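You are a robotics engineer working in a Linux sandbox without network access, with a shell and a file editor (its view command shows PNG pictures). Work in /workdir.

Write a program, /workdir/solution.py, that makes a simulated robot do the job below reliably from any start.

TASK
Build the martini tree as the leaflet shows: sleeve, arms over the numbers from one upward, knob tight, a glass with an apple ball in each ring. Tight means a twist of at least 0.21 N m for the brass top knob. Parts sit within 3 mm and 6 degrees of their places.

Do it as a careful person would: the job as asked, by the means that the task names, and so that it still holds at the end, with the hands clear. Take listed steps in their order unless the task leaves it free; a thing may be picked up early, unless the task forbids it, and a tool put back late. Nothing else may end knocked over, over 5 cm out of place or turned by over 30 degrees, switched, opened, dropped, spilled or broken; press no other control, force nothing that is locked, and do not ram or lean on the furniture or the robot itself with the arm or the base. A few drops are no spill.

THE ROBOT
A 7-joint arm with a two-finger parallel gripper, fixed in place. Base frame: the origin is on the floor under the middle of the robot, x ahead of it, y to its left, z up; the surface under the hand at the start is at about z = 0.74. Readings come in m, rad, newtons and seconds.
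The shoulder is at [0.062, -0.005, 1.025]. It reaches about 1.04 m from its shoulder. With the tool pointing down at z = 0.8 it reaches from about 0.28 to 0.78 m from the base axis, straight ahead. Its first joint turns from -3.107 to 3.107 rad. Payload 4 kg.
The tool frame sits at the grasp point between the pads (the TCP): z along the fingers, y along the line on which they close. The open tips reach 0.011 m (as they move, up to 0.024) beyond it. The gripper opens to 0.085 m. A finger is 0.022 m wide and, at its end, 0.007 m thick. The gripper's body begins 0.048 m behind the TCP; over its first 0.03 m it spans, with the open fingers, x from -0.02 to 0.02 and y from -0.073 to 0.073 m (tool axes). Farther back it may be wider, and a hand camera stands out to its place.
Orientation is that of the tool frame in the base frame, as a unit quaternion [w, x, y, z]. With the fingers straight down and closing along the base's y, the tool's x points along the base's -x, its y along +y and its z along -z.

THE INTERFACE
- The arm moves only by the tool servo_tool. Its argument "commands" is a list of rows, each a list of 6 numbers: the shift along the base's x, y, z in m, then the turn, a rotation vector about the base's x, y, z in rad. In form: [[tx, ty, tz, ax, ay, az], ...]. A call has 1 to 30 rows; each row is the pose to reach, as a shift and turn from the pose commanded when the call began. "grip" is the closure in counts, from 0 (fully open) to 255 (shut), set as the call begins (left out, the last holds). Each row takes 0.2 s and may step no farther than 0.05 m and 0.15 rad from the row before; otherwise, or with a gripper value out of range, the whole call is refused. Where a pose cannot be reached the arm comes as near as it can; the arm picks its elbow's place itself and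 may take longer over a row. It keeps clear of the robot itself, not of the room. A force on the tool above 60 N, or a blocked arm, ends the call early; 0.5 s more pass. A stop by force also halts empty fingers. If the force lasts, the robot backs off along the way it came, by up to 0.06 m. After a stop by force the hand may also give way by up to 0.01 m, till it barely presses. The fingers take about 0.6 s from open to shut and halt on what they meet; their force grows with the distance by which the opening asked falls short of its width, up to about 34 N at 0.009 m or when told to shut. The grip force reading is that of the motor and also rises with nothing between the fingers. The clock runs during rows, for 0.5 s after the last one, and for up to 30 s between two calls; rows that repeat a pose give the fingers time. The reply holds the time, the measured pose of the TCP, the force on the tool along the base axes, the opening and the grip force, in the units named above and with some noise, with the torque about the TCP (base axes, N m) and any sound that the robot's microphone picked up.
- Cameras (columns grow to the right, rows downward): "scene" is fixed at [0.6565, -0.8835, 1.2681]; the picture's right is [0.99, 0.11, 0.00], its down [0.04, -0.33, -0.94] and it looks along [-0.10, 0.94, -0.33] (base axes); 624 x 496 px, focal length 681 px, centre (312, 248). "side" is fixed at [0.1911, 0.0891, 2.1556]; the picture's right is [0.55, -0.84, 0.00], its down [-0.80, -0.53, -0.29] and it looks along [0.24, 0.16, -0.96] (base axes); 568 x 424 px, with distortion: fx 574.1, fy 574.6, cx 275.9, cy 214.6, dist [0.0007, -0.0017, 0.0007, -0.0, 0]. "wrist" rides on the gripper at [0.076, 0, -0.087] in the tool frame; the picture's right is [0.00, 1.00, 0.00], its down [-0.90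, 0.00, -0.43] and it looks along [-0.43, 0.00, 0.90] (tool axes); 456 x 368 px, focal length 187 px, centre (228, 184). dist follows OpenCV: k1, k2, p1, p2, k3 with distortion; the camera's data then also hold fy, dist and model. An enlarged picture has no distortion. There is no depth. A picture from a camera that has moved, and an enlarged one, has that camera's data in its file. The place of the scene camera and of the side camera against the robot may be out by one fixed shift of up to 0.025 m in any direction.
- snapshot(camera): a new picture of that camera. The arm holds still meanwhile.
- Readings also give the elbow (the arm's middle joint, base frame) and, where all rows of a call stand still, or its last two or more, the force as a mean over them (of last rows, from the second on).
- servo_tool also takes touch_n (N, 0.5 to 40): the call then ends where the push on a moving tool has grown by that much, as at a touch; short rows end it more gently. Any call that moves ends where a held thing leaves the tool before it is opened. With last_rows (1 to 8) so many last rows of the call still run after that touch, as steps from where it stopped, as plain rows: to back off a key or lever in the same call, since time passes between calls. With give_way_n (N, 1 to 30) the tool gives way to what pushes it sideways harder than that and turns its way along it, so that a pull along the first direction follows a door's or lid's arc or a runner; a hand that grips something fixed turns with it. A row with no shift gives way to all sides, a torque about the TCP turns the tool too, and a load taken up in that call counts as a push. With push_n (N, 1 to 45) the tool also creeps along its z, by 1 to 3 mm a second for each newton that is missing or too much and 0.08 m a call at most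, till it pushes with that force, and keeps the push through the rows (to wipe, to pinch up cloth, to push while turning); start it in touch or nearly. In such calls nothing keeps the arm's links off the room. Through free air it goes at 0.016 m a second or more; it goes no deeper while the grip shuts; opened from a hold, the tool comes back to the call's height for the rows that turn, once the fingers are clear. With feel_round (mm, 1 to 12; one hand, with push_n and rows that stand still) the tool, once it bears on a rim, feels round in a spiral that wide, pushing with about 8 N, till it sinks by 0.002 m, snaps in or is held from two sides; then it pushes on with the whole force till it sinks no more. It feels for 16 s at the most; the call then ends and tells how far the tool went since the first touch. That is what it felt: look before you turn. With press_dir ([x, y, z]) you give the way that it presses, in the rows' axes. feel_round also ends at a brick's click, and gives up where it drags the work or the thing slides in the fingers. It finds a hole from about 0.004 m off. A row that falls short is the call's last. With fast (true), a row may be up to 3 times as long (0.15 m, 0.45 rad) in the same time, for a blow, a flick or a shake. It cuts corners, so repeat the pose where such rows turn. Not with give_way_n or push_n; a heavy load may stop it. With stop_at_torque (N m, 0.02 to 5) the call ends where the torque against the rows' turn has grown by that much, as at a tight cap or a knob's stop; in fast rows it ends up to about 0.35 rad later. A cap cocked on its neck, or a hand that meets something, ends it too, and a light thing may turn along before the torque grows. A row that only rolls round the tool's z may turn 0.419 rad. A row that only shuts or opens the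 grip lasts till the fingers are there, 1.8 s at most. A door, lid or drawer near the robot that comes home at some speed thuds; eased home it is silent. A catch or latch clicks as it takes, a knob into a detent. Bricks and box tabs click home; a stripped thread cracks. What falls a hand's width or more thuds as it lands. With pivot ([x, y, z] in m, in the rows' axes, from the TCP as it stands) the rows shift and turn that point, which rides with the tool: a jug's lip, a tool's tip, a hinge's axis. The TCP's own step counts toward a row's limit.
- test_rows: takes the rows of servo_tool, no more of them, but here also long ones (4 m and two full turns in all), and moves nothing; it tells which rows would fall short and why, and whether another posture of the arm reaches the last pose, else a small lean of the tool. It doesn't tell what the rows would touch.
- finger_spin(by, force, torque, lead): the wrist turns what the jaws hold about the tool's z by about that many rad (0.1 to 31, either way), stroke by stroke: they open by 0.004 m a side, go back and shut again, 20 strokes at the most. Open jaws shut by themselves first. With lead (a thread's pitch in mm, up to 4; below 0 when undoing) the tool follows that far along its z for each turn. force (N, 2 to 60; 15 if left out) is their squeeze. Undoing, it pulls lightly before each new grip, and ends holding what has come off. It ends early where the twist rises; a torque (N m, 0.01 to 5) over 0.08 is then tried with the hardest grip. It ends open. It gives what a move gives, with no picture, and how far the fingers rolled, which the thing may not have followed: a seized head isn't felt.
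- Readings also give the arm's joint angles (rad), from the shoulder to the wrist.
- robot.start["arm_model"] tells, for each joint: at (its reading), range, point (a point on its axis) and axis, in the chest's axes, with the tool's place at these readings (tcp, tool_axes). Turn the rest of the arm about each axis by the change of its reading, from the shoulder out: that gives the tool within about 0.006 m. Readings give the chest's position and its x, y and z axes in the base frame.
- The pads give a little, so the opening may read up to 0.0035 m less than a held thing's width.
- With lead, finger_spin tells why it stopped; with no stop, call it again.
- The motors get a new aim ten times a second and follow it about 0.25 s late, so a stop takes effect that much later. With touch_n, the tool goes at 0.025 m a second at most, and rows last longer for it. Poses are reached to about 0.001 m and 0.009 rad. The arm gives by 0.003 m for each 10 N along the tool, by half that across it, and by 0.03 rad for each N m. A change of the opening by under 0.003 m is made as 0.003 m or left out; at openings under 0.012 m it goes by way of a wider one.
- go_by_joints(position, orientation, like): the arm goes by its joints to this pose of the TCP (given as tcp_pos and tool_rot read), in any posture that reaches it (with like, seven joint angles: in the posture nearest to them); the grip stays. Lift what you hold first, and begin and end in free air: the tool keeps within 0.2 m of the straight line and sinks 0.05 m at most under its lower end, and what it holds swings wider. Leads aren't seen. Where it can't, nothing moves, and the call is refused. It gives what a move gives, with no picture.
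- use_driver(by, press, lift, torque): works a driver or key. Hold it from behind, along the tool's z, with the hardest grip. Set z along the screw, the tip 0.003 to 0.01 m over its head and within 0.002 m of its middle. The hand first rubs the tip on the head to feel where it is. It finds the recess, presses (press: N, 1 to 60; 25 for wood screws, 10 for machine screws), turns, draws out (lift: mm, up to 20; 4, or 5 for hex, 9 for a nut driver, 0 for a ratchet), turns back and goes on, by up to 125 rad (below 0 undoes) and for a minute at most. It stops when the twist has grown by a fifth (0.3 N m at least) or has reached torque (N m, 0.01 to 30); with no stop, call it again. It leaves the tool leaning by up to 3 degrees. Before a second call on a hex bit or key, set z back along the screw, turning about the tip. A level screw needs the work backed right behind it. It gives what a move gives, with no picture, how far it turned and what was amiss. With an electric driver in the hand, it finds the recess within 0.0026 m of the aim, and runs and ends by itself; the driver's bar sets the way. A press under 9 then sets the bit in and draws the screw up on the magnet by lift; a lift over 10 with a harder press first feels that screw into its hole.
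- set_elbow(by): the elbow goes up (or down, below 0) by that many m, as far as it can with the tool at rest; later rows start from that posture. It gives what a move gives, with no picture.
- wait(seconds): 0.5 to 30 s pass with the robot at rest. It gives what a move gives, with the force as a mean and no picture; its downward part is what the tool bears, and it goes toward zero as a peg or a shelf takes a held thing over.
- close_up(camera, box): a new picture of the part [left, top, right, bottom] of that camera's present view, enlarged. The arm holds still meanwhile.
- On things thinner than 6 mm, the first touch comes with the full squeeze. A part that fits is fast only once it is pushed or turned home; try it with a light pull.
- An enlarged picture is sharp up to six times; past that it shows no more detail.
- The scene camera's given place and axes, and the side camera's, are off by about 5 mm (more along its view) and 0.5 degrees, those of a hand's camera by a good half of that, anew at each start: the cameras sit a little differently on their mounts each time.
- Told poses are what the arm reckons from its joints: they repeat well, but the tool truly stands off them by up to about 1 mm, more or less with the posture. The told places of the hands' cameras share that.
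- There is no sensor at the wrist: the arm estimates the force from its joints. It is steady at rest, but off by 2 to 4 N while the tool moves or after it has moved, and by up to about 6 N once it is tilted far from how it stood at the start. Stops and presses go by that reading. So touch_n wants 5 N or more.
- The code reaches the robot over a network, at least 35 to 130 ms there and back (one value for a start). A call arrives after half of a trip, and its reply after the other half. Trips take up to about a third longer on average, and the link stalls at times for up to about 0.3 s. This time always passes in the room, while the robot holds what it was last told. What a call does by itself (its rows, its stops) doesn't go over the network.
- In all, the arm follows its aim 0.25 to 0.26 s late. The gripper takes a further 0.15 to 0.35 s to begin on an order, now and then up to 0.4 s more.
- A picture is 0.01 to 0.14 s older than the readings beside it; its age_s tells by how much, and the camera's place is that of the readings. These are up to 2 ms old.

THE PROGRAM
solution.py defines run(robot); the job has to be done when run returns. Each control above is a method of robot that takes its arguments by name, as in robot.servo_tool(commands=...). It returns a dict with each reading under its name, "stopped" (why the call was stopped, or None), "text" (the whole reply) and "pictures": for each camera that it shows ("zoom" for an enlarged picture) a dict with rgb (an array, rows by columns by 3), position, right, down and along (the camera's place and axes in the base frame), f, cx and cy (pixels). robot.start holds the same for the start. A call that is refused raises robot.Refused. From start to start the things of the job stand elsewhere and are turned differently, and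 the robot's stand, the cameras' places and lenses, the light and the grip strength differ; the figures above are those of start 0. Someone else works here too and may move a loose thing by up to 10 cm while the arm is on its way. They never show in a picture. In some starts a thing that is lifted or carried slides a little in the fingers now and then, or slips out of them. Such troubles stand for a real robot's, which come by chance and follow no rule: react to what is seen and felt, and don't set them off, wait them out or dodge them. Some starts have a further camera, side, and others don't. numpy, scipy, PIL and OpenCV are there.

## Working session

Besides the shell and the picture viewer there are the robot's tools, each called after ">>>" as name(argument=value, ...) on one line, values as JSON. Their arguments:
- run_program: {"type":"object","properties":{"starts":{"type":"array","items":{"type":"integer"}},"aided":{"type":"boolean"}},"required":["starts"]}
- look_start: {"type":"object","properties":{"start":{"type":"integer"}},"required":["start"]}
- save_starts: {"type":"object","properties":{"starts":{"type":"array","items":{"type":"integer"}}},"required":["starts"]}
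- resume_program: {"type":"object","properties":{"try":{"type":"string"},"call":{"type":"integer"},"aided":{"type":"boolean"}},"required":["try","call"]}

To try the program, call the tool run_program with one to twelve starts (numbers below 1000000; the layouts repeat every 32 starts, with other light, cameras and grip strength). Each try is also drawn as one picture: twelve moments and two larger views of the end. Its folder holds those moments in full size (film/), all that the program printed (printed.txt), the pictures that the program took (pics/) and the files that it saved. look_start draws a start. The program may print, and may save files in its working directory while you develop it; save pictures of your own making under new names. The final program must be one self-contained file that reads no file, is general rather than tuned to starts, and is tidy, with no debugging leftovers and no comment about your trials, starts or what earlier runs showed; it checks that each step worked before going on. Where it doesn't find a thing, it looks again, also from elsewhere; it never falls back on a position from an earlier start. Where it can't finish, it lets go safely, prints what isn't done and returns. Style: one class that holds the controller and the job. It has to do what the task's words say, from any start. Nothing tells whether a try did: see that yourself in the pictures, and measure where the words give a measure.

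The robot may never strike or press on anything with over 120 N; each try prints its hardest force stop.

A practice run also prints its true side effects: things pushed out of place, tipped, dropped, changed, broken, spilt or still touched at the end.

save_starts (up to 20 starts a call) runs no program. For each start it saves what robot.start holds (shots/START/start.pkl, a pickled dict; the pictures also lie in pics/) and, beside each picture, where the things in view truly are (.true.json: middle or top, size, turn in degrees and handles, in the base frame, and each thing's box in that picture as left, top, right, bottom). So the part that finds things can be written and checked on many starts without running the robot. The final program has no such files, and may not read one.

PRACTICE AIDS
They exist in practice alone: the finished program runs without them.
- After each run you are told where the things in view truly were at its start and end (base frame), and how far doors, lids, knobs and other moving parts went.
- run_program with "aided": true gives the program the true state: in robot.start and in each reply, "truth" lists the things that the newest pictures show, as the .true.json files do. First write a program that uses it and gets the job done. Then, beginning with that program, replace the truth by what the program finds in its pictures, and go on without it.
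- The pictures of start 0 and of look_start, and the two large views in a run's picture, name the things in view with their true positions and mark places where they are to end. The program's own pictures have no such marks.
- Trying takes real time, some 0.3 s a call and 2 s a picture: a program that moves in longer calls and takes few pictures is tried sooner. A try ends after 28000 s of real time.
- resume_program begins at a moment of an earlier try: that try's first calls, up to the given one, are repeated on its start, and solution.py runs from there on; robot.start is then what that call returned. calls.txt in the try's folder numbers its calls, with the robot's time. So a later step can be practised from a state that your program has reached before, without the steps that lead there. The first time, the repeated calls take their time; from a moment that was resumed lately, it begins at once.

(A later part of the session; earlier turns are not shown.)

```bash
cd /workdir && export OMP_NUM_THREADS=1 && dev/lg 038_start2 965 1075 175 | grep -v "touch_n': 6}" | cut -c1-140 | awk '/STOP/{n++; if(n%4!=1) next} 1' | head -44; echo; for s in 16 11 2; do echo -n "$s first-try entries: "; grep -E "servo_tool \[.* -1[89]\.[0-9] .*touch_n': 5.*w5[3-6]" runs/038_start$s/log.txt | awk '{printf "%s", /STOP/?"x":"o"}'; echo; done
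```

```text
 966 1626.0 SEE 162 glass 0.68 d[-1.3 -0.7 -2.4] r[-0.1 0.3 -0.2] at[160.3 573.4 757.1] tilt 83.9
 967 1626.0 sv [ -8.6 10.9 -56.3 -2. 8.9 1.2] {'touch_n': 8} -> p[240.7 611.3 803.1] F[ 0. -1. 1.] w68.8/0
 969 1629.9 SEE 163 glass 0.58 d[-0.3 0. -0.2] r[ 0. -0. -0.] at[160. 573.5 756.8] tilt 83.8
 970 1629.9 sv [ -3.8 5.4 -24.3 0.8 -2. -2.1] {'touch_n': 8} -> p[237.1 616.8 778.5] F[-1.5 -1. 2.9] w68.8/0
 971 1632.2 sv [0. 0. 0. 0. 0. 0.] {'grip': 110} -> p[237.2 616.9 778.8] F[-1.4 -1. 3. ] w55.5/20
 972 1633.7 sv [ 11.4 -17.2 77.1 -1.4 5. 3.8] {} -> p[247.9 599. 855.7] F[-0.5 -0.1 -1. ] w55.5/19
 973 1635.9 SEE 164 glass(held) 0.72 d[-0.5 0.8 -0.7] r[-0.1 0.2 0.5] at[170.4 555.9 833.2] tilt 84.0
 973 1635.9 CHECKPOINT ck973 STEP glass 4 held glass
 980 1649.3 SEE 165 glass(held) 0.71 d[-1.2 -0.6 1.6] r[ 0.1 0.3 -0. ] at[451.7 154.6 968.3] tilt 0.3
 982 1649.3 sv [-1.4 35.1 -2.4 -0.9 -5. -1.7] {'touch_n': 8} -> p[ 451.9 176.2 1054.4] F[ 1.6 1.4 -2.7] w55.5/20
 984 1653.8 sv [ 0.2 0.1 -18.9 -0.9 1. -0.6] {'touch_n': 5} -> p[ 451.9 176.6 1032.4] F[ 1.3 3.3 -2.2] w55.5/20 STOP row 3: 
 992 1662.8 sv [ -0.2 0.3 -18.9 -0.7 1.1 1. ] {'touch_n': 5} -> p[ 451.7 176.7 1032. ] F[ 0.1 2.2 -3.6] w55.5/20 STOP row 3: 
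 998 1670.6 MISHAP the glass does not go in
1000 1671.7 sv [ 1.1 1.5 22.7 9.2 -3.7 2.2] {'touch_n': 8} -> p[ 451.8 177. 1055.1] F[ 1.4 2.6 -4.9] w55.5/19
1000 1673.6 CHECKPOINT ck1000 STEP glass 4 held glass
1004 1675.9 SEE 166 glass(held) 0.61 d[ 0.1 -0.7 -0.8] r[-1.7 0.1 -0. ] at[453.2 153. 966. ] tilt 1.7
1006 1675.9 sv [-2.4 34. -0.4 28.9 1.2 2.9] {'touch_n': 8} -> p[ 451.8 176.3 1054.8] F[-0.3 1.3 -3.9] w55.5/20
1008 1680.3 sv [ 0.1 -0.1 -18.8 0.3 0.2 -0.1] {'touch_n': 5} -> p[ 451.9 176.7 1031.4] F[ 0.3 1.8 -1.2] w55.5/20 STOP row 3: 
1016 1689.8 sv [ -0.1 0.1 -19.1 0.1 -2.2 -1. ] {'touch_n': 5} -> p[ 451.3 177. 1031.3] F[ 0.1 2.5 -2. ] w55.5/20 STOP row 3: 
1022 1698.1 MISHAP the glass does not go in
1024 1699.2 sv [ 1.4 -0.1 24. -2.2 0.8 4.8] {'touch_n': 8} -> p[ 451.5 175.3 1055.5] F[ 0.4 1.9 -3.2] w55.5/20
1024 1701.0 CHECKPOINT ck1024 STEP glass 4 held glass
1028 1703.3 SEE 167 glass(held) 0.57 d[-0.2 -0.9 -0. ] r[-1.7 0.2 0. ] at[452. 152.5 966.3] tilt 1.7
1030 1703.3 sv [-1.5 34.4 -0.7 29.7 -2.3 -3.7] {'touch_n': 8} -> p[ 452.3 176.3 1055.5] F[ 0.2 1.1 -2.8] w55.5/19
1032 1707.8 sv [ -0.1 -0.1 -19.1 -0.4 -1. 1.3] {'touch_n': 5} -> p[ 452.9 176.5 1030.7] F[-0.6 3.3 -0.9] w55.5/20 STOP row 3: 
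1040 1717.1 sv [ -0.1 0.2 -18.9 1.1 0.6 1.3] {'touch_n': 5} -> p[ 451.4 177.3 1030.6] F[-0.2 1.9 -1.2] w55.5/19 STOP row 4: 
1046 1725.5 MISHAP the glass does not go in
1048 1726.6 sv [ 1.9 0.2 23.9 2.9 0.3 1.6] {'touch_n': 8} -> p[ 452.4 175.1 1054.9] F[ 1. 2.6 -5.2] w55.5/20
1048 1728.4 CHECKPOINT ck1048 STEP glass 4 held glass
1053 1736.0 SEE 168 glass(held) 0.55 d[ 0.4 -0.3 -1.7] r[-2.7 -2.8 0.1] at[208.2 594.4 797.6] tilt 3.9
1055 1739.7 sv [0. 0. 0. 0. 0. 0.] {'grip': 51} -> p[219.9 589.3 829. ] F[-1. 0.4 0.4] w68.5/0
1056 1740.9 sv [ 55. -33. 27.5 -0.7 -3.4 1.9] {} -> p[274.7 556.4 857. ] F[-2.3 -1.1 0.5] w68.5/0
1057 1742.9 SEE 169 glass 0.64 d[2.9 0.3 0.6] r[-0.1 0.2 4.8] at[208.1 597. 739.8] tilt 0.1
1057 1742.9 CHECKPOINT ck1057 STEP glass 4 
1057 1742.9 PICK glass at [208. 597.2 789.8] cost 0.9 lean 12 
1062 1749.2 sv [0. 0. 0. 0. 0. 0.] {'grip': 51} -> p[212.2 593.8 917.2] F[ 1.9 -0.6 -1.9] w68.5/0
1065 1750.0 SEE 170 glass 0.83 d[ 1.1 -0.6 -1.4] r[-0.2 -0.2 0. ] at[209.3 596.3 738.4] tilt 0.4
1066 1750.0 sv [ 0.5 -0.2 -56.2 -2.6 -6.1 -1.6] {'touch_n': 8} -> p[212.3 593.6 860.4] F[ 0.6 -0.5 0.8] w68.5/0
1068 1753.7 SEE 171 glass 0.70 d[0.2 0.1 0.3] r[-0.2 -0.2 0. ] at[209.7 596.2 738.7] tilt 0.7
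1069 1753.7 sv [ 0.1 0.2 -24.5 -4.7 -3.6 -0.5] {'touch_n': 8} -> p[212.5 593.8 836.1] F[ 1.3 -0.8 2.4] w68.5/0
1070 1756.0 sv [0. 0. 0. 0. 0. 0.] {'grip': 110} -> p[212.5 593.8 836.4] F[ 1.5 -0.6 2.4] w55.5/20
1071 1757.2 sv [-0. 0.1 79.8 -0.7 -0.6 1.5] {} -> p[212.7 593.9 916. ] F[-0.2 0.6 -2.3] w55.5/19
1072 1759.5 SEE 172 glass(held) 0.73 d[-0.9 -1. -0.2] r[0.6 0.2 0. ] at[208.8 595.8 818.2] tilt 0.3
1072 1759.5 CHECKPOINT ck1072 STEP glass 4 held glass

16 first-try entries: oo
11 first-try entries: ooo
2 first-try entries: ooxxxxxxxxxxxxxxxxxxo
```

```bash
cd /workdir; wc -l dev/p*.py; cat dev/p1_head.py
```

```text
   413 dev/p1_head.py
   434 dev/p2_see.py
    75 dev/p3_grip.py
   205 dev/p4_move.py
   228 dev/p5_look.py
   171 dev/p6_plan.py
   352 dev/p7_job.py
  1878 total
"""Builds the martini tree: sleeve, five arms, knob, five glasses and five apple balls.

Everything is found with the hand camera by fitting the parts' outlines to its pictures.  Grips and
routes are planned against what was seen, and every step is looked at before the next one begins.
Lengths are in metres, poses are 4 x 4 matrices in the base frame.
"""
from contextlib import suppress
from functools import lru_cache, partial
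from itertools import combinations, islice, product
from types import SimpleNamespace as Record

import cv2
import numpy as np
from numpy.linalg import inv, norm
from scipy.ndimage import gaussian_filter1d
from scipy.optimize import linear_sum_assignment
from scipy.spatial import ConvexHull, cKDTree
from scipy.spatial.transform import Rotation

DEG = np.pi / 180
UP = np.array([0.0, 0.0, 1.0])

# The room and the kit.  A part's origin is the middle of its underside (a ball's is its centre).
TABLE, BOARD = 0.740, 0.008
DISC, SHOULDER, ROD_TOP, ROD_FLAT, BORE_FLAT = 0.0145, 0.2205, 0.237, 0.0069, 0.00723
SLEEVE, HUB, HUB_RADIUS = 0.070, 0.028, 0.014
RING_AT, RING_INNER, RING_OUTER, RING_TOP, BAR = 0.085, 0.0205, 0.0245, 0.008, 0.0045
RIM, RIM_RADIUS, GLASS_WAIST, BALL, BALL_SEAT = 0.085, 0.028, 0.073, 0.011, 0.0635
PITCH_MM, TIGHT = 1.25, 0.21
ASKEW = 3.5 * DEG  # a glass that leans more is set into its ring again
CROWN = 0.125  # the tree needs this much room round its rod
KIT = {"arm": 5, "sleeve": 1, "glass": 5, "ball": 5, "knob": 1}
STEPS = [(kind, number) for kind in ("sleeve", "arm", "knob", "glass", "ball") for number in range(KIT[kind])]
SURE = {"base": 0.5, "arm": 0.62, "sleeve": 0.55, "glass": 0.46, "ball": 0.5, "knob": 0.55}  # least score of a fit
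PROFILES = {  # (radius, height) of the turned shapes
    "base": [(0.0746, 0), (0.0745, DISC - 0.0005)],
    "sleeve": [(HUB_RADIUS, 0), (HUB_RADIUS, SLEEVE)],
    "arm": [(HUB_RADIUS, 0), (HUB_RADIUS, HUB)],
    "knob": [(0.012, 0), (0.012, 0.013), (0.015, 0.016), (0.01485, 0.028), (0.007, 0.0335), (0, 0.035)],
    "glass": [(0.019, 0), (0.019, 0.002), (0.005, 0.005), (0.003, 0.009), (0.003, 0.045), (RIM_RADIUS, RIM)],
    "ball": [(BALL * np.cos(a), BALL * np.sin(a)) for a in np.linspace(-np.pi / 2, np.pi / 2, 9)],
}
DIGITS = (".###.. ####.. ..##.. ..##.. ..##.. ..##.. ..##.. ######", ".####. ##..## ....## ...##. ..##.. .##... ##.... ######",
          ".####. ##..## ....## ..###. ....## ....## ##..## .####.", "...##. ..###. ..###. .#.##. ##.##. ###### ...##. ...##.",
          "###### ##.... ##.... #####. ....## ....## ##..## .####.")
MIDDLE = {"base": (0, 0, DISC), "sleeve": (0, 0, SLEEVE / 2), "arm": (0.0475, 0, 0.008),
          "knob": (0, 0, 0.018), "glass": (0, 0, 0.05), "ball": (0, 0, 0)}
PIVOT = {"base": DISC, "sleeve": SLEEVE / 2, "arm": HUB / 2, "knob": 0.018, "glass": GLASS_WAIST, "ball": 0}  # of a fit
# Ways to lie on level ground: roll and pitch in degrees, and the number of headings.
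USUAL = {"arm": [(0, 0, 72)], "sleeve": [(0, 0, 1), (0, 90, 36)], "glass": [(0, 0, 1), (0, 84, 60)], "ball": [(0, 0, 1)],
         "knob": [(0, 0, 1), (0, 90, 20), (0, 77, 20), (0, 110, 20), (0, 138, 16)]}
UNUSUAL = {"arm": [(0, 11, 60), (0, -12, 60), (17, 0, 60), (-17, 0, 60), (180, 11, 60), (90, -7, 60), (-90, -7, 60)],
           "sleeve": [(0, 82, 36), (0, 12, 12)], "glass": [(0, 180, 1), (0, 77, 60), (0, 91, 60), (0, 12, 12)],
           "knob": [(0, 124, 18), (0, 160, 10), (0, 180, 1), (0, 20, 8)]}
PARKED = {"arm": [(0, 0, 18), (90, -7, 8), (-90, -7, 8), (180, 11, 8)], "sleeve": [(0, 0, 1), (0, 180, 1), (0, 90, 12)],
          "glass": [(0, 0, 1), (0, 84, 12)], "ball": [(0, 0, 1)], "knob": [(0, 0, 1), (0, 90, 12)]}
ON_ITS_RING = {"arm": [(0, 55, 18)]}  # how an arm that lay upside down is held against the table to turn it over


class Mishap(Exception):
    """A step did not go as planned; it is worth another try."""


class NoWay(Mishap):
    """The arm cannot get to a pose; another pose may do."""


# ---------------------------------------------------------------------------------------- geometry

def pose(origin=(0, 0, 0), axes=None):
    result = np.zeros(np.shape(origin)[:-1] + (4, 4)) + np.eye(4)
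    result[..., :3, 3] = origin
    if axes is not None:
        result[..., :3, :3] = axes
    return result


def turn(axis, angle):
    """Pose or poses turned about the axis "x", "y" or "z"."""
    i, j = {"x": (1, 2), "y": (2, 0), "z": (0, 1)}[axis]
    result = np.zeros(np.shape(angle) + (4, 4)) + np.eye(4)
    result[..., i, i] = result[..., j, j] = np.cos(angle)
    result[..., j, i] = np.sin(angle)
    result[..., i, j] = -np.sin(angle)
    return result


def shifted(start, shift=(0, 0, 0), twist=(0, 0, 0), about=None):
    """The pose after a shift and a turn about a point (its origin unless given), in base axes."""
    about = start[:3, 3] if about is None else about
    return pose(about + shift, cv2.Rodrigues(np.array(twist, float))[0]) @ pose(-about) @ start


def difference(start, end):
    """Shift and rotation vector that lead from one pose to the other."""
    return np.r_[end[:3, 3] - start[:3, 3], Rotation.from_matrix(end[:3, :3] @ start[:3, :3].T).as_rotvec()]


def carry(frame, points):
    return np.asarray(points) @ frame[:3, :3].T + frame[:3, 3]


def unit(vectors):
    return vectors / (norm(vectors, axis=-1, keepdims=True) + 1e-12)


def heading(angle):
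    return np.stack([np.cos(angle), np.sin(angle), np.zeros_like(angle)], -1)


# ------------------------------------------------------------------------------------------ shapes

def circle(radius, height, x=0.0, gap=0.0):
    """Points and tangents, side by side, round a level circle."""
    angles = np.linspace(gap, 2 * np.pi - gap, int(np.clip(radius * 3500, 16, 120)), endpoint=False)
    return np.c_[radius * heading(angles) + (x, 0, height), heading(angles + np.pi / 2)]


def line(start, end, step=0.0018):
    start, end = np.array(start, float), np.array(end, float)
    count = int(np.clip(norm(end - start) / step, 2, 40))
    share = (np.arange(count)[:, None] + 0.75) / (count + 0.5)
    return np.c_[start + share * (end - start), np.tile(unit(end - start), (count, 1))]


def corners(flat, height):
    """Corners of the pentagon that has a flat towards x."""
    return heading((36 + 72 * np.arange(5)) * DEG) * flat / np.cos(36 * DEG) + height * UP


def pentagon(flat, height):
    points = corners(flat, height)
    return np.vstack([line(points[i - 1], points[i], 0.0012) for i in range(5)])


def flanks(profile, eye):
    """The lines along which the eye grazes a turned shape."""
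    lines = [np.zeros((0, 6))]
    for (r0, z0), (r1, z1) in zip(profile, profile[1:]):
        cosine = (r0 + (r1 - r0) / (z1 - z0) * (eye[2] - z0)) / (norm(eye[:2]) + 1e-9)
        if abs(cosine) < 0.95 and z1 - z0 > 0.0025:
            for side in (-1, 1):
                out = heading(np.arctan2(eye[1], eye[0]) + side * np.arccos(cosine))
                lines.append(line(r0 * out + z0 * UP, r1 * out + z1 * UP))
    return np.vstack(lines)


def solid(kind, points, skin=0.0002):
    """Whether points in a part's frame lie in it, deeper than the skin."""
    x, y, z = np.moveaxis(points, -1, 0)
    radii, heights = np.transpose(PROFILES[kind])
    radius = np.hypot(x, y)
    across = radius * np.cos((np.arctan2(y, x) + 36 * DEG) % (72 * DEG) - 36 * DEG)
    inside = (radius < np.interp(z, heights, radii) - skin) & (z > heights[0] + skin) & (z < heights[-1] - skin)
    if kind in ("sleeve", "arm") and skin < 0.001:
        inside &= across > BORE_FLAT + skin / 4
    if kind == "arm":
        ring = np.hypot(x - RING_AT, y)
        flat = (abs(y) < BAR - skin) & (x > 0.012) & (x < RING_AT - RING_INNER - skin)
        flat |= (ring > RING_INNER + skin) & (ring < RING_OUTER - skin)
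        inside |= flat & (z > skin) & (z < RING_TOP - skin)
    if kind == "base":
        inside |= (z > 0) & np.where(z < SHOULDER - skin, across < ROD_FLAT - skin,
                                     (radius < 0.004 - skin) & (z < ROD_TOP - 0.001))
    return inside


def outline(kind, eye):
    """Points and tangents on the edges of a part that an eye at this place in its frame sees."""
    profile = PROFILES[kind]
    if kind == "ball":
        facing = Rotation.align_vectors(eye, UP)[0].as_matrix()
        rim = circle(BALL * np.sqrt(1 - (BALL / norm(eye)) ** 2), BALL ** 2 / norm(eye))
        return np.c_[rim[:, :3] @ facing.T, rim[:, 3:] @ facing.T]
    if kind == "glass":
        edges = [circle(0.019, 0.001), flanks(profile[3:5], eye)]
        unhidden = [circle(RIM_RADIUS, RIM), circle(0.0264, RIM)[::2], flanks(profile[4:], eye)]
        if eye[2] - 0.047 > 0.9 * norm(eye[:2]):  # the bottom of the bowl shows
            unhidden += [circle(0.0041, 0.0466), circle(0.0022, 0.0467)]
    else:
        edges, unhidden = [flanks(profile, eye)] + [circle(*corner) for corner in profile[:4]], []
    if kind in ("sleeve", "arm"):
        edges += [pentagon(BORE_FLAT, height) for _, height in profile]
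    if kind == "knob":
        edges.append(circle(0.0043, 0))
    if kind == "arm":
        for height in (0, RING_TOP):
            edges += [circle(radius, height, RING_AT, 0.3)[::2] for radius in (RING_INNER, RING_OUTER)]
            edges += [line((0.015, y, height), (0.06, y, height)) for y in (-BAR, BAR)]
    if kind == "base":
        edges += [pentagon(ROD_FLAT, SHOULDER), circle(0.003, ROD_TOP)]
        edges += [line(top - 0.06 * UP, top, 0.003) for top in corners(ROD_FLAT, SHOULDER)]
        for angle in 72 * DEG * np.arange(5):
            marks = carry(turn("z", angle), [(x, y, DISC) for y in (-0.00095, 0.00095) for x in (0.0193, 0.0407)])
            edges += [line(*marks[:2]), line(*marks[2:])]
    edges = np.vstack(edges)
    steps = np.r_[np.linspace(0.0006, 0.03, 24), np.linspace(0.036, 0.24 if kind == "base" else 0.09, 18)]
    rays = edges[:, None, :3] + steps[:, None] * unit(eye - edges[:, :3])[:, None]
    hidden = solid(kind, rays).any(1)
    if kind == "knob" and eye[2] > 0.04:  # from above it shows no creases, only its contour
        hidden |= solid(kind, 2 * edges[:, None, :3] - rays).any(1)
    return np.vstack([edges[~hidden]] + unhidden)


@lru_cache(maxsize=None)
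def sketch(kind, x, y, z):
    """A fixed number of outline points for an eye in the rounded direction x, y, z."""
    edges = outline(kind, 0.45 * unit(np.array([x, y, z + 0.01])) + MIDDLE[kind])
    return edges[np.linspace(0, len(edges) - 1, 64).astype(int)]


@lru_cache(maxsize=None)
def cloud(kind):
    """Points on the surface of a part, for the planning of moves."""
    profile = np.array(PROFILES[kind])
    if kind == "base":
        profile = np.r_[profile, [(0.0085, DISC), (0.0085, SHOULDER), (0.004, SHOULDER), (0.004, ROD_TOP)]]
    if kind in ("sleeve", "arm"):
        profile = np.r_[profile, [(0.008, profile[-1, 1])]]
    length = np.r_[0, np.cumsum(norm(np.diff(profile, axis=0), axis=1))]
    along = np.union1d(length, np.arange(0, length[-1], 0.004))
    rings = zip(*(np.interp(along, length, column) for column in profile.T))
    points = [circle(radius, height)[::1 if radius > 0.04 else 2, :3] for radius, height in rings]
    if kind == "arm":
        for height in (0, RING_TOP):
            points.append(circle(RING_OUTER, height, RING_AT)[::2, :3])
            points += [line((0.012, y, height), (0.062, y, height), 0.003)[:, :3] for y in (-BAR, BAR)]
    return np.vstack(points)


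def middle(thing):
    return carry(thing.pose, MIDDLE[thing.kind])


def surface(thing):
    return carry(thing.pose, cloud(thing.kind))


def without(things, *these):
    return [thing for thing in things if not any(thing is this for this in these)]


@lru_cache(maxsize=16)
def search_tree(poses, kinds, fixtures):
    """A search tree over the surfaces of parts and further points; poses and points come as bytes."""
    parts = [carry(frame, cloud(kind)) for frame, kind in zip(np.frombuffer(poses).reshape(-1, 4, 4), kinds)]
    return cKDTree(np.vstack(parts + [np.frombuffer(fixtures).reshape(-1, 3), SHOULDER_AT]), balanced_tree=False)


def overlap(first, second):
    """Whether two things, as they were seen, reach too far into each other to be both there."""
    return norm(middle(first) - middle(second)) < 0.15 and any(
        solid(one.kind, carry(inv(one.pose), np.vstack([surface(other), middle(other)])), 0.003).any()
        for one, other in ((first, second), (second, first)))


# -------------------------------------------------------------------------------- the hand and arm

OPEN = 0.085
FOREARM = 0.075  # the room that the forearm needs round its middle line
POINT_DOWN = turn("y", np.pi)
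SHOULDER_AT, LINKS = np.array([0.06, 0.0, 1.025]), (0.4208, 0.3144, 0.3095)
JOINT_LIMITS = np.array([3.054, 2.199, 3.054, 2.53, 3.054, 2.042, 3.054])
SWIVELS = np.array([0, -15, 15, -30, 30, -50, 50] * 2) * DEG


def fingertip(opening):
    """How far the fingers reach beyond the TCP."""
    return np.sqrt(0.0571 ** 2 - (opening / 2 - 0.0055) ** 2) - 0.0326


def hand_blocks(opening):
    """The hand as rows of x0, x1, y0, y1, z0, z1 and corner radius, in the tool frame with y mirrored."""
    y, tip = opening / 2, fingertip(opening)
    return np.array([
        (-0.011, 0.011, y, y + 0.008, tip - 0.038, tip, 0),                    # pad
        (-0.009, 0.009, y, y + 0.014, tip - 0.040, tip - 0.012, 0),            # back of the finger
        (-0.0195, 0.0195, y + 0.001, y + 0.016, tip - 0.058, tip - 0.040, 0),  # inner knuckle
        (-0.015, 0.015, y + 0.012, y + 0.033, tip - 0.060, tip - 0.038, 0),    # outer knuckle
        (-0.02, 0.02, -0.01, min(y + 0.047, 0.075), -0.100, -0.048, 0),        # palm and links
        (-0.0375, 0.0375, -0.0375, 0.0375, -0.250, -0.088, 0.0375),            # housing
        (-0.048, 0.048, -0.048, 0.048, -0.360, -0.250, 0.048),                 # wrist
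        (-0.053, -0.029, -0.016, 0.016, -0.123, -0.085, 0),                    # connector box
        (0.060, 0.096, -0.016, 0.016, -0.122, -0.089, 0),                      # camera
        (0.030, 0.070, -0.010, 0.010, -0.140, -0.108, 0),                      # its bracket
        (0.030, 0.075, -0.047, 0.047, -0.170, -0.142, 0),                      # the arm's sensor head
    ])


def hand_corners(opening):
    """The corners of the hand's blocks, with a fourth column of ones."""
    return np.array([(x, side * block[3], z, 1) for block in hand_blocks(opening)
                     for x, z, side in product(block[0:2], block[4:6], (-1, 1))])


def pad_edges(opening):
    """The edges of the two pads that the hand camera sees against the background."""
    tip, edges = fingertip(opening), []
    for side in (-1, 1):
        y = side * (opening / 2 + 0.00012)
        edges += [line((-0.011, y, tip - 0.034), (-0.011, y, tip - 0.008), 0.0007),
                  line((-0.005, y, tip), (0.005, y, tip), 0.0005),
                  line((0.0087, y + side * 0.002, tip), (0.0087, y + side * 0.005, tip), 0.0003)]
    return np.vstack(edges)


def hand_distance(points, opening):
    """Distance to the hand of points given in the tool frame."""
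    blocks = hand_blocks(opening)
    low, high, rounding = blocks[:, 0:6:2], blocks[:, 1:6:2], blocks[:, 6]
    mirrored = np.c_[points[:, 0], abs(points[:, 1]), points[:, 2]][:, None]
    x, y, z = np.moveaxis(np.maximum(low - mirrored, mirrored - high), -1, 0)
    across = np.hypot(np.maximum(x + rounding, 0), np.maximum(y + rounding, 0)) - rounding
    return np.hypot(np.maximum(across, 0), np.maximum(z, 0)).min(1)


def behind_hand(eye, points, opening, margin):
    """Whether the fingers or the palm hide these points from the eye; all in the tool frame."""
    blocks = hand_blocks(opening)[:5]
    low, high = blocks[:, 0:6:2] - margin, blocks[:, 1:6:2] + margin
    hidden, rays = np.zeros(len(points), bool), points - eye
    near = rays[:, 0] * (0.03 - eye[2]) < rays[:, 2] * (0.015 + margin - eye[0])
    for mirror in ((1, 1, 1), (1, -1, 1)):
        first, second = ((side - eye * mirror) / (rays[near, None] * mirror + 1e-9) for side in (low, high))
        enters, leaves = np.minimum(first, second).max(2), np.maximum(first, second).min(2)
        hidden[near] |= ((enters < leaves) & (enters < 1) & (leaves > 0)).any(1)
    return hidden


def forward(joints):
    """Elbow, wrist centre and tool pose for joint angles."""
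    q = np.moveaxis(np.asarray(joints), -1, 0)
    elbow = pose(SHOULDER_AT) @ turn("z", q[0]) @ turn("y", q[1]) @ pose(LINKS[0] * UP)
    wrist = elbow @ turn("z", -q[2]) @ turn("y", q[3]) @ pose(LINKS[1] * UP)
    tool = wrist @ turn("z", -q[4]) @ turn("y", q[5]) @ turn("z", np.pi - q[6]) @ pose(LINKS[2] * UP)
    return elbow[..., :3, 3], wrist[..., :3, 3], tool


def inverse(tools):
    """Joint angles for tool poses: one set for each swivel of the elbow and each flip of the wrist."""
    tools = np.asarray(tools)[..., None, :, :]
    upper, lower, hand = LINKS
    wrist = tools[..., :3, 3] - hand * tools[..., :3, 2] - SHOULDER_AT
    span, out = np.clip(norm(wrist, axis=-1, keepdims=True), 0.15, upper + lower - 1e-5), unit(wrist)
    up = unit(UP - out * out[..., 2:])
    along = (span ** 2 + upper ** 2 - lower ** 2) / (2 * span)
    bulge = np.cos(SWIVELS)[:, None] * up + np.sin(SWIVELS)[:, None] * np.cross(out, up)
    elbow = along * out + np.sqrt(upper ** 2 - along ** 2) * bulge
    q1, q2 = np.arctan2(elbow[..., 1], elbow[..., 0]), np.arccos(np.clip(elbow[..., 2] / upper, -1, 1))
    axes = turn("z", q1) @ turn("y", q2)
    forearm = np.einsum("...ji,...j->...i", axes[..., :3, :3], unit(span * out - elbow))
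    q3, q4 = -np.arctan2(forearm[..., 1], forearm[..., 0]), np.arccos(np.clip(forearm[..., 2], -1, 1))
    rest = np.swapaxes(axes @ turn("z", -q3) @ turn("y", q4), -1, -2) @ tools @ turn("z", np.pi)
    flip = np.repeat([1, -1], len(SWIVELS) // 2)
    q5 = -np.arctan2(flip * rest[..., 1, 2], flip * rest[..., 0, 2])
    q7 = -np.arctan2(flip * rest[..., 2, 1], -flip * rest[..., 2, 0])
    return np.stack([q1, q2, q3, q4, q5, flip * np.arccos(np.clip(rest[..., 2, 2], -1, 1)), q7], -1)


def mast_distance(joints):
    """How far the middle line of the arm keeps from the robot's own mast and the head on it."""
    elbow, wrist, tool = forward(joints)
    points = np.concatenate([np.linspace(SHOULDER_AT, elbow, 4), np.linspace(elbow, wrist, 4)[1:],
                             np.linspace(wrist, tool[..., :3, 3], 4)[1:]])
    mast = norm(points[..., :2] - (-0.06, 0.18), axis=-1) - 0.03
    head = norm(np.maximum(abs(points - (-0.04, 0.18, 1.515)) - (0.11, 0.10, 0.045), 0), axis=-1)
    return np.minimum(mast, head).min(0)


def postures(paths, current):
    """For each path of tool poses: the best joint angles along it and their cost (inf: out of reach)."""
    q = inverse(paths)
    room = JOINT_LIMITS - abs(q)
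    room[..., 1] = np.minimum(room[..., 1], q[..., 1] + 0.05)
    room[..., 2] = 2.0 - abs(q[..., 2])
    room[..., 3] = np.minimum(room[..., 3], q[..., 3] - 0.1)
    room[..., 5] = np.minimum(room[..., 5], abs(q[..., 5]) - 0.1)
    room = room.min(1)
    cost = 0.6 * abs(SWIVELS) + 3 * np.maximum(0.45 - room, 0).sum(-1) + 0.06 * abs(q[:, 0] - current).sum(-1)
    cost += 0.4 * (q[:, 0, :, 5] < 0) + 0.3 * abs(q[:, 0, :, 2])
    from_mast = mast_distance(q).min(1)
    cost += 30 * np.maximum(0.11 - from_mast, 0)
    cost[(room.min(-1) < 0.12) | (from_mast < 0.065) | (abs(np.diff(q, axis=1)) > 1.2).any((1, 3))] = np.inf
    best, index = cost.argmin(1), np.arange(len(q))
    return q[index, :, best], cost[index, best]


# ---------------------------------------------------------------------------------------- pictures

MARGIN = 100  # blank pixels round the edge planes


def project(view, points):
    """Column and row of points in a view."""
    local = (points - view.camera[:3, 3]) @ view.camera[:3, :3]
    return view.focal * local[..., :2] / np.maximum(local[..., 2:], 1e-3) + view.centre


def in_sight(view, points, border=3, margin=0.001):
    """Whether points are in the picture and not behind the hand."""
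    pixels = project(view, points)
    seen = ((pixels > border) & (pixels < np.array(view.image.shape[1::-1]) - 1 - border)).all(1)
    local = inv(view.tool)
    seen[seen] = ~behind_hand(carry(local, view.camera[:3, 3]), carry(local, points[seen]), view.opening, margin)
    return seen


def sample(image, pixels):
    """Interpolated values of an image at an array of columns and rows."""
    flat = pixels.reshape(len(pixels), -1, 2).astype(np.float32)
    values = cv2.remap(image, flat[..., 0], flat[..., 1], cv2.INTER_LINEAR, borderMode=cv2.BORDER_REPLICATE)
    return values.reshape(pixels.shape[:-1] + image.shape[2:])
```

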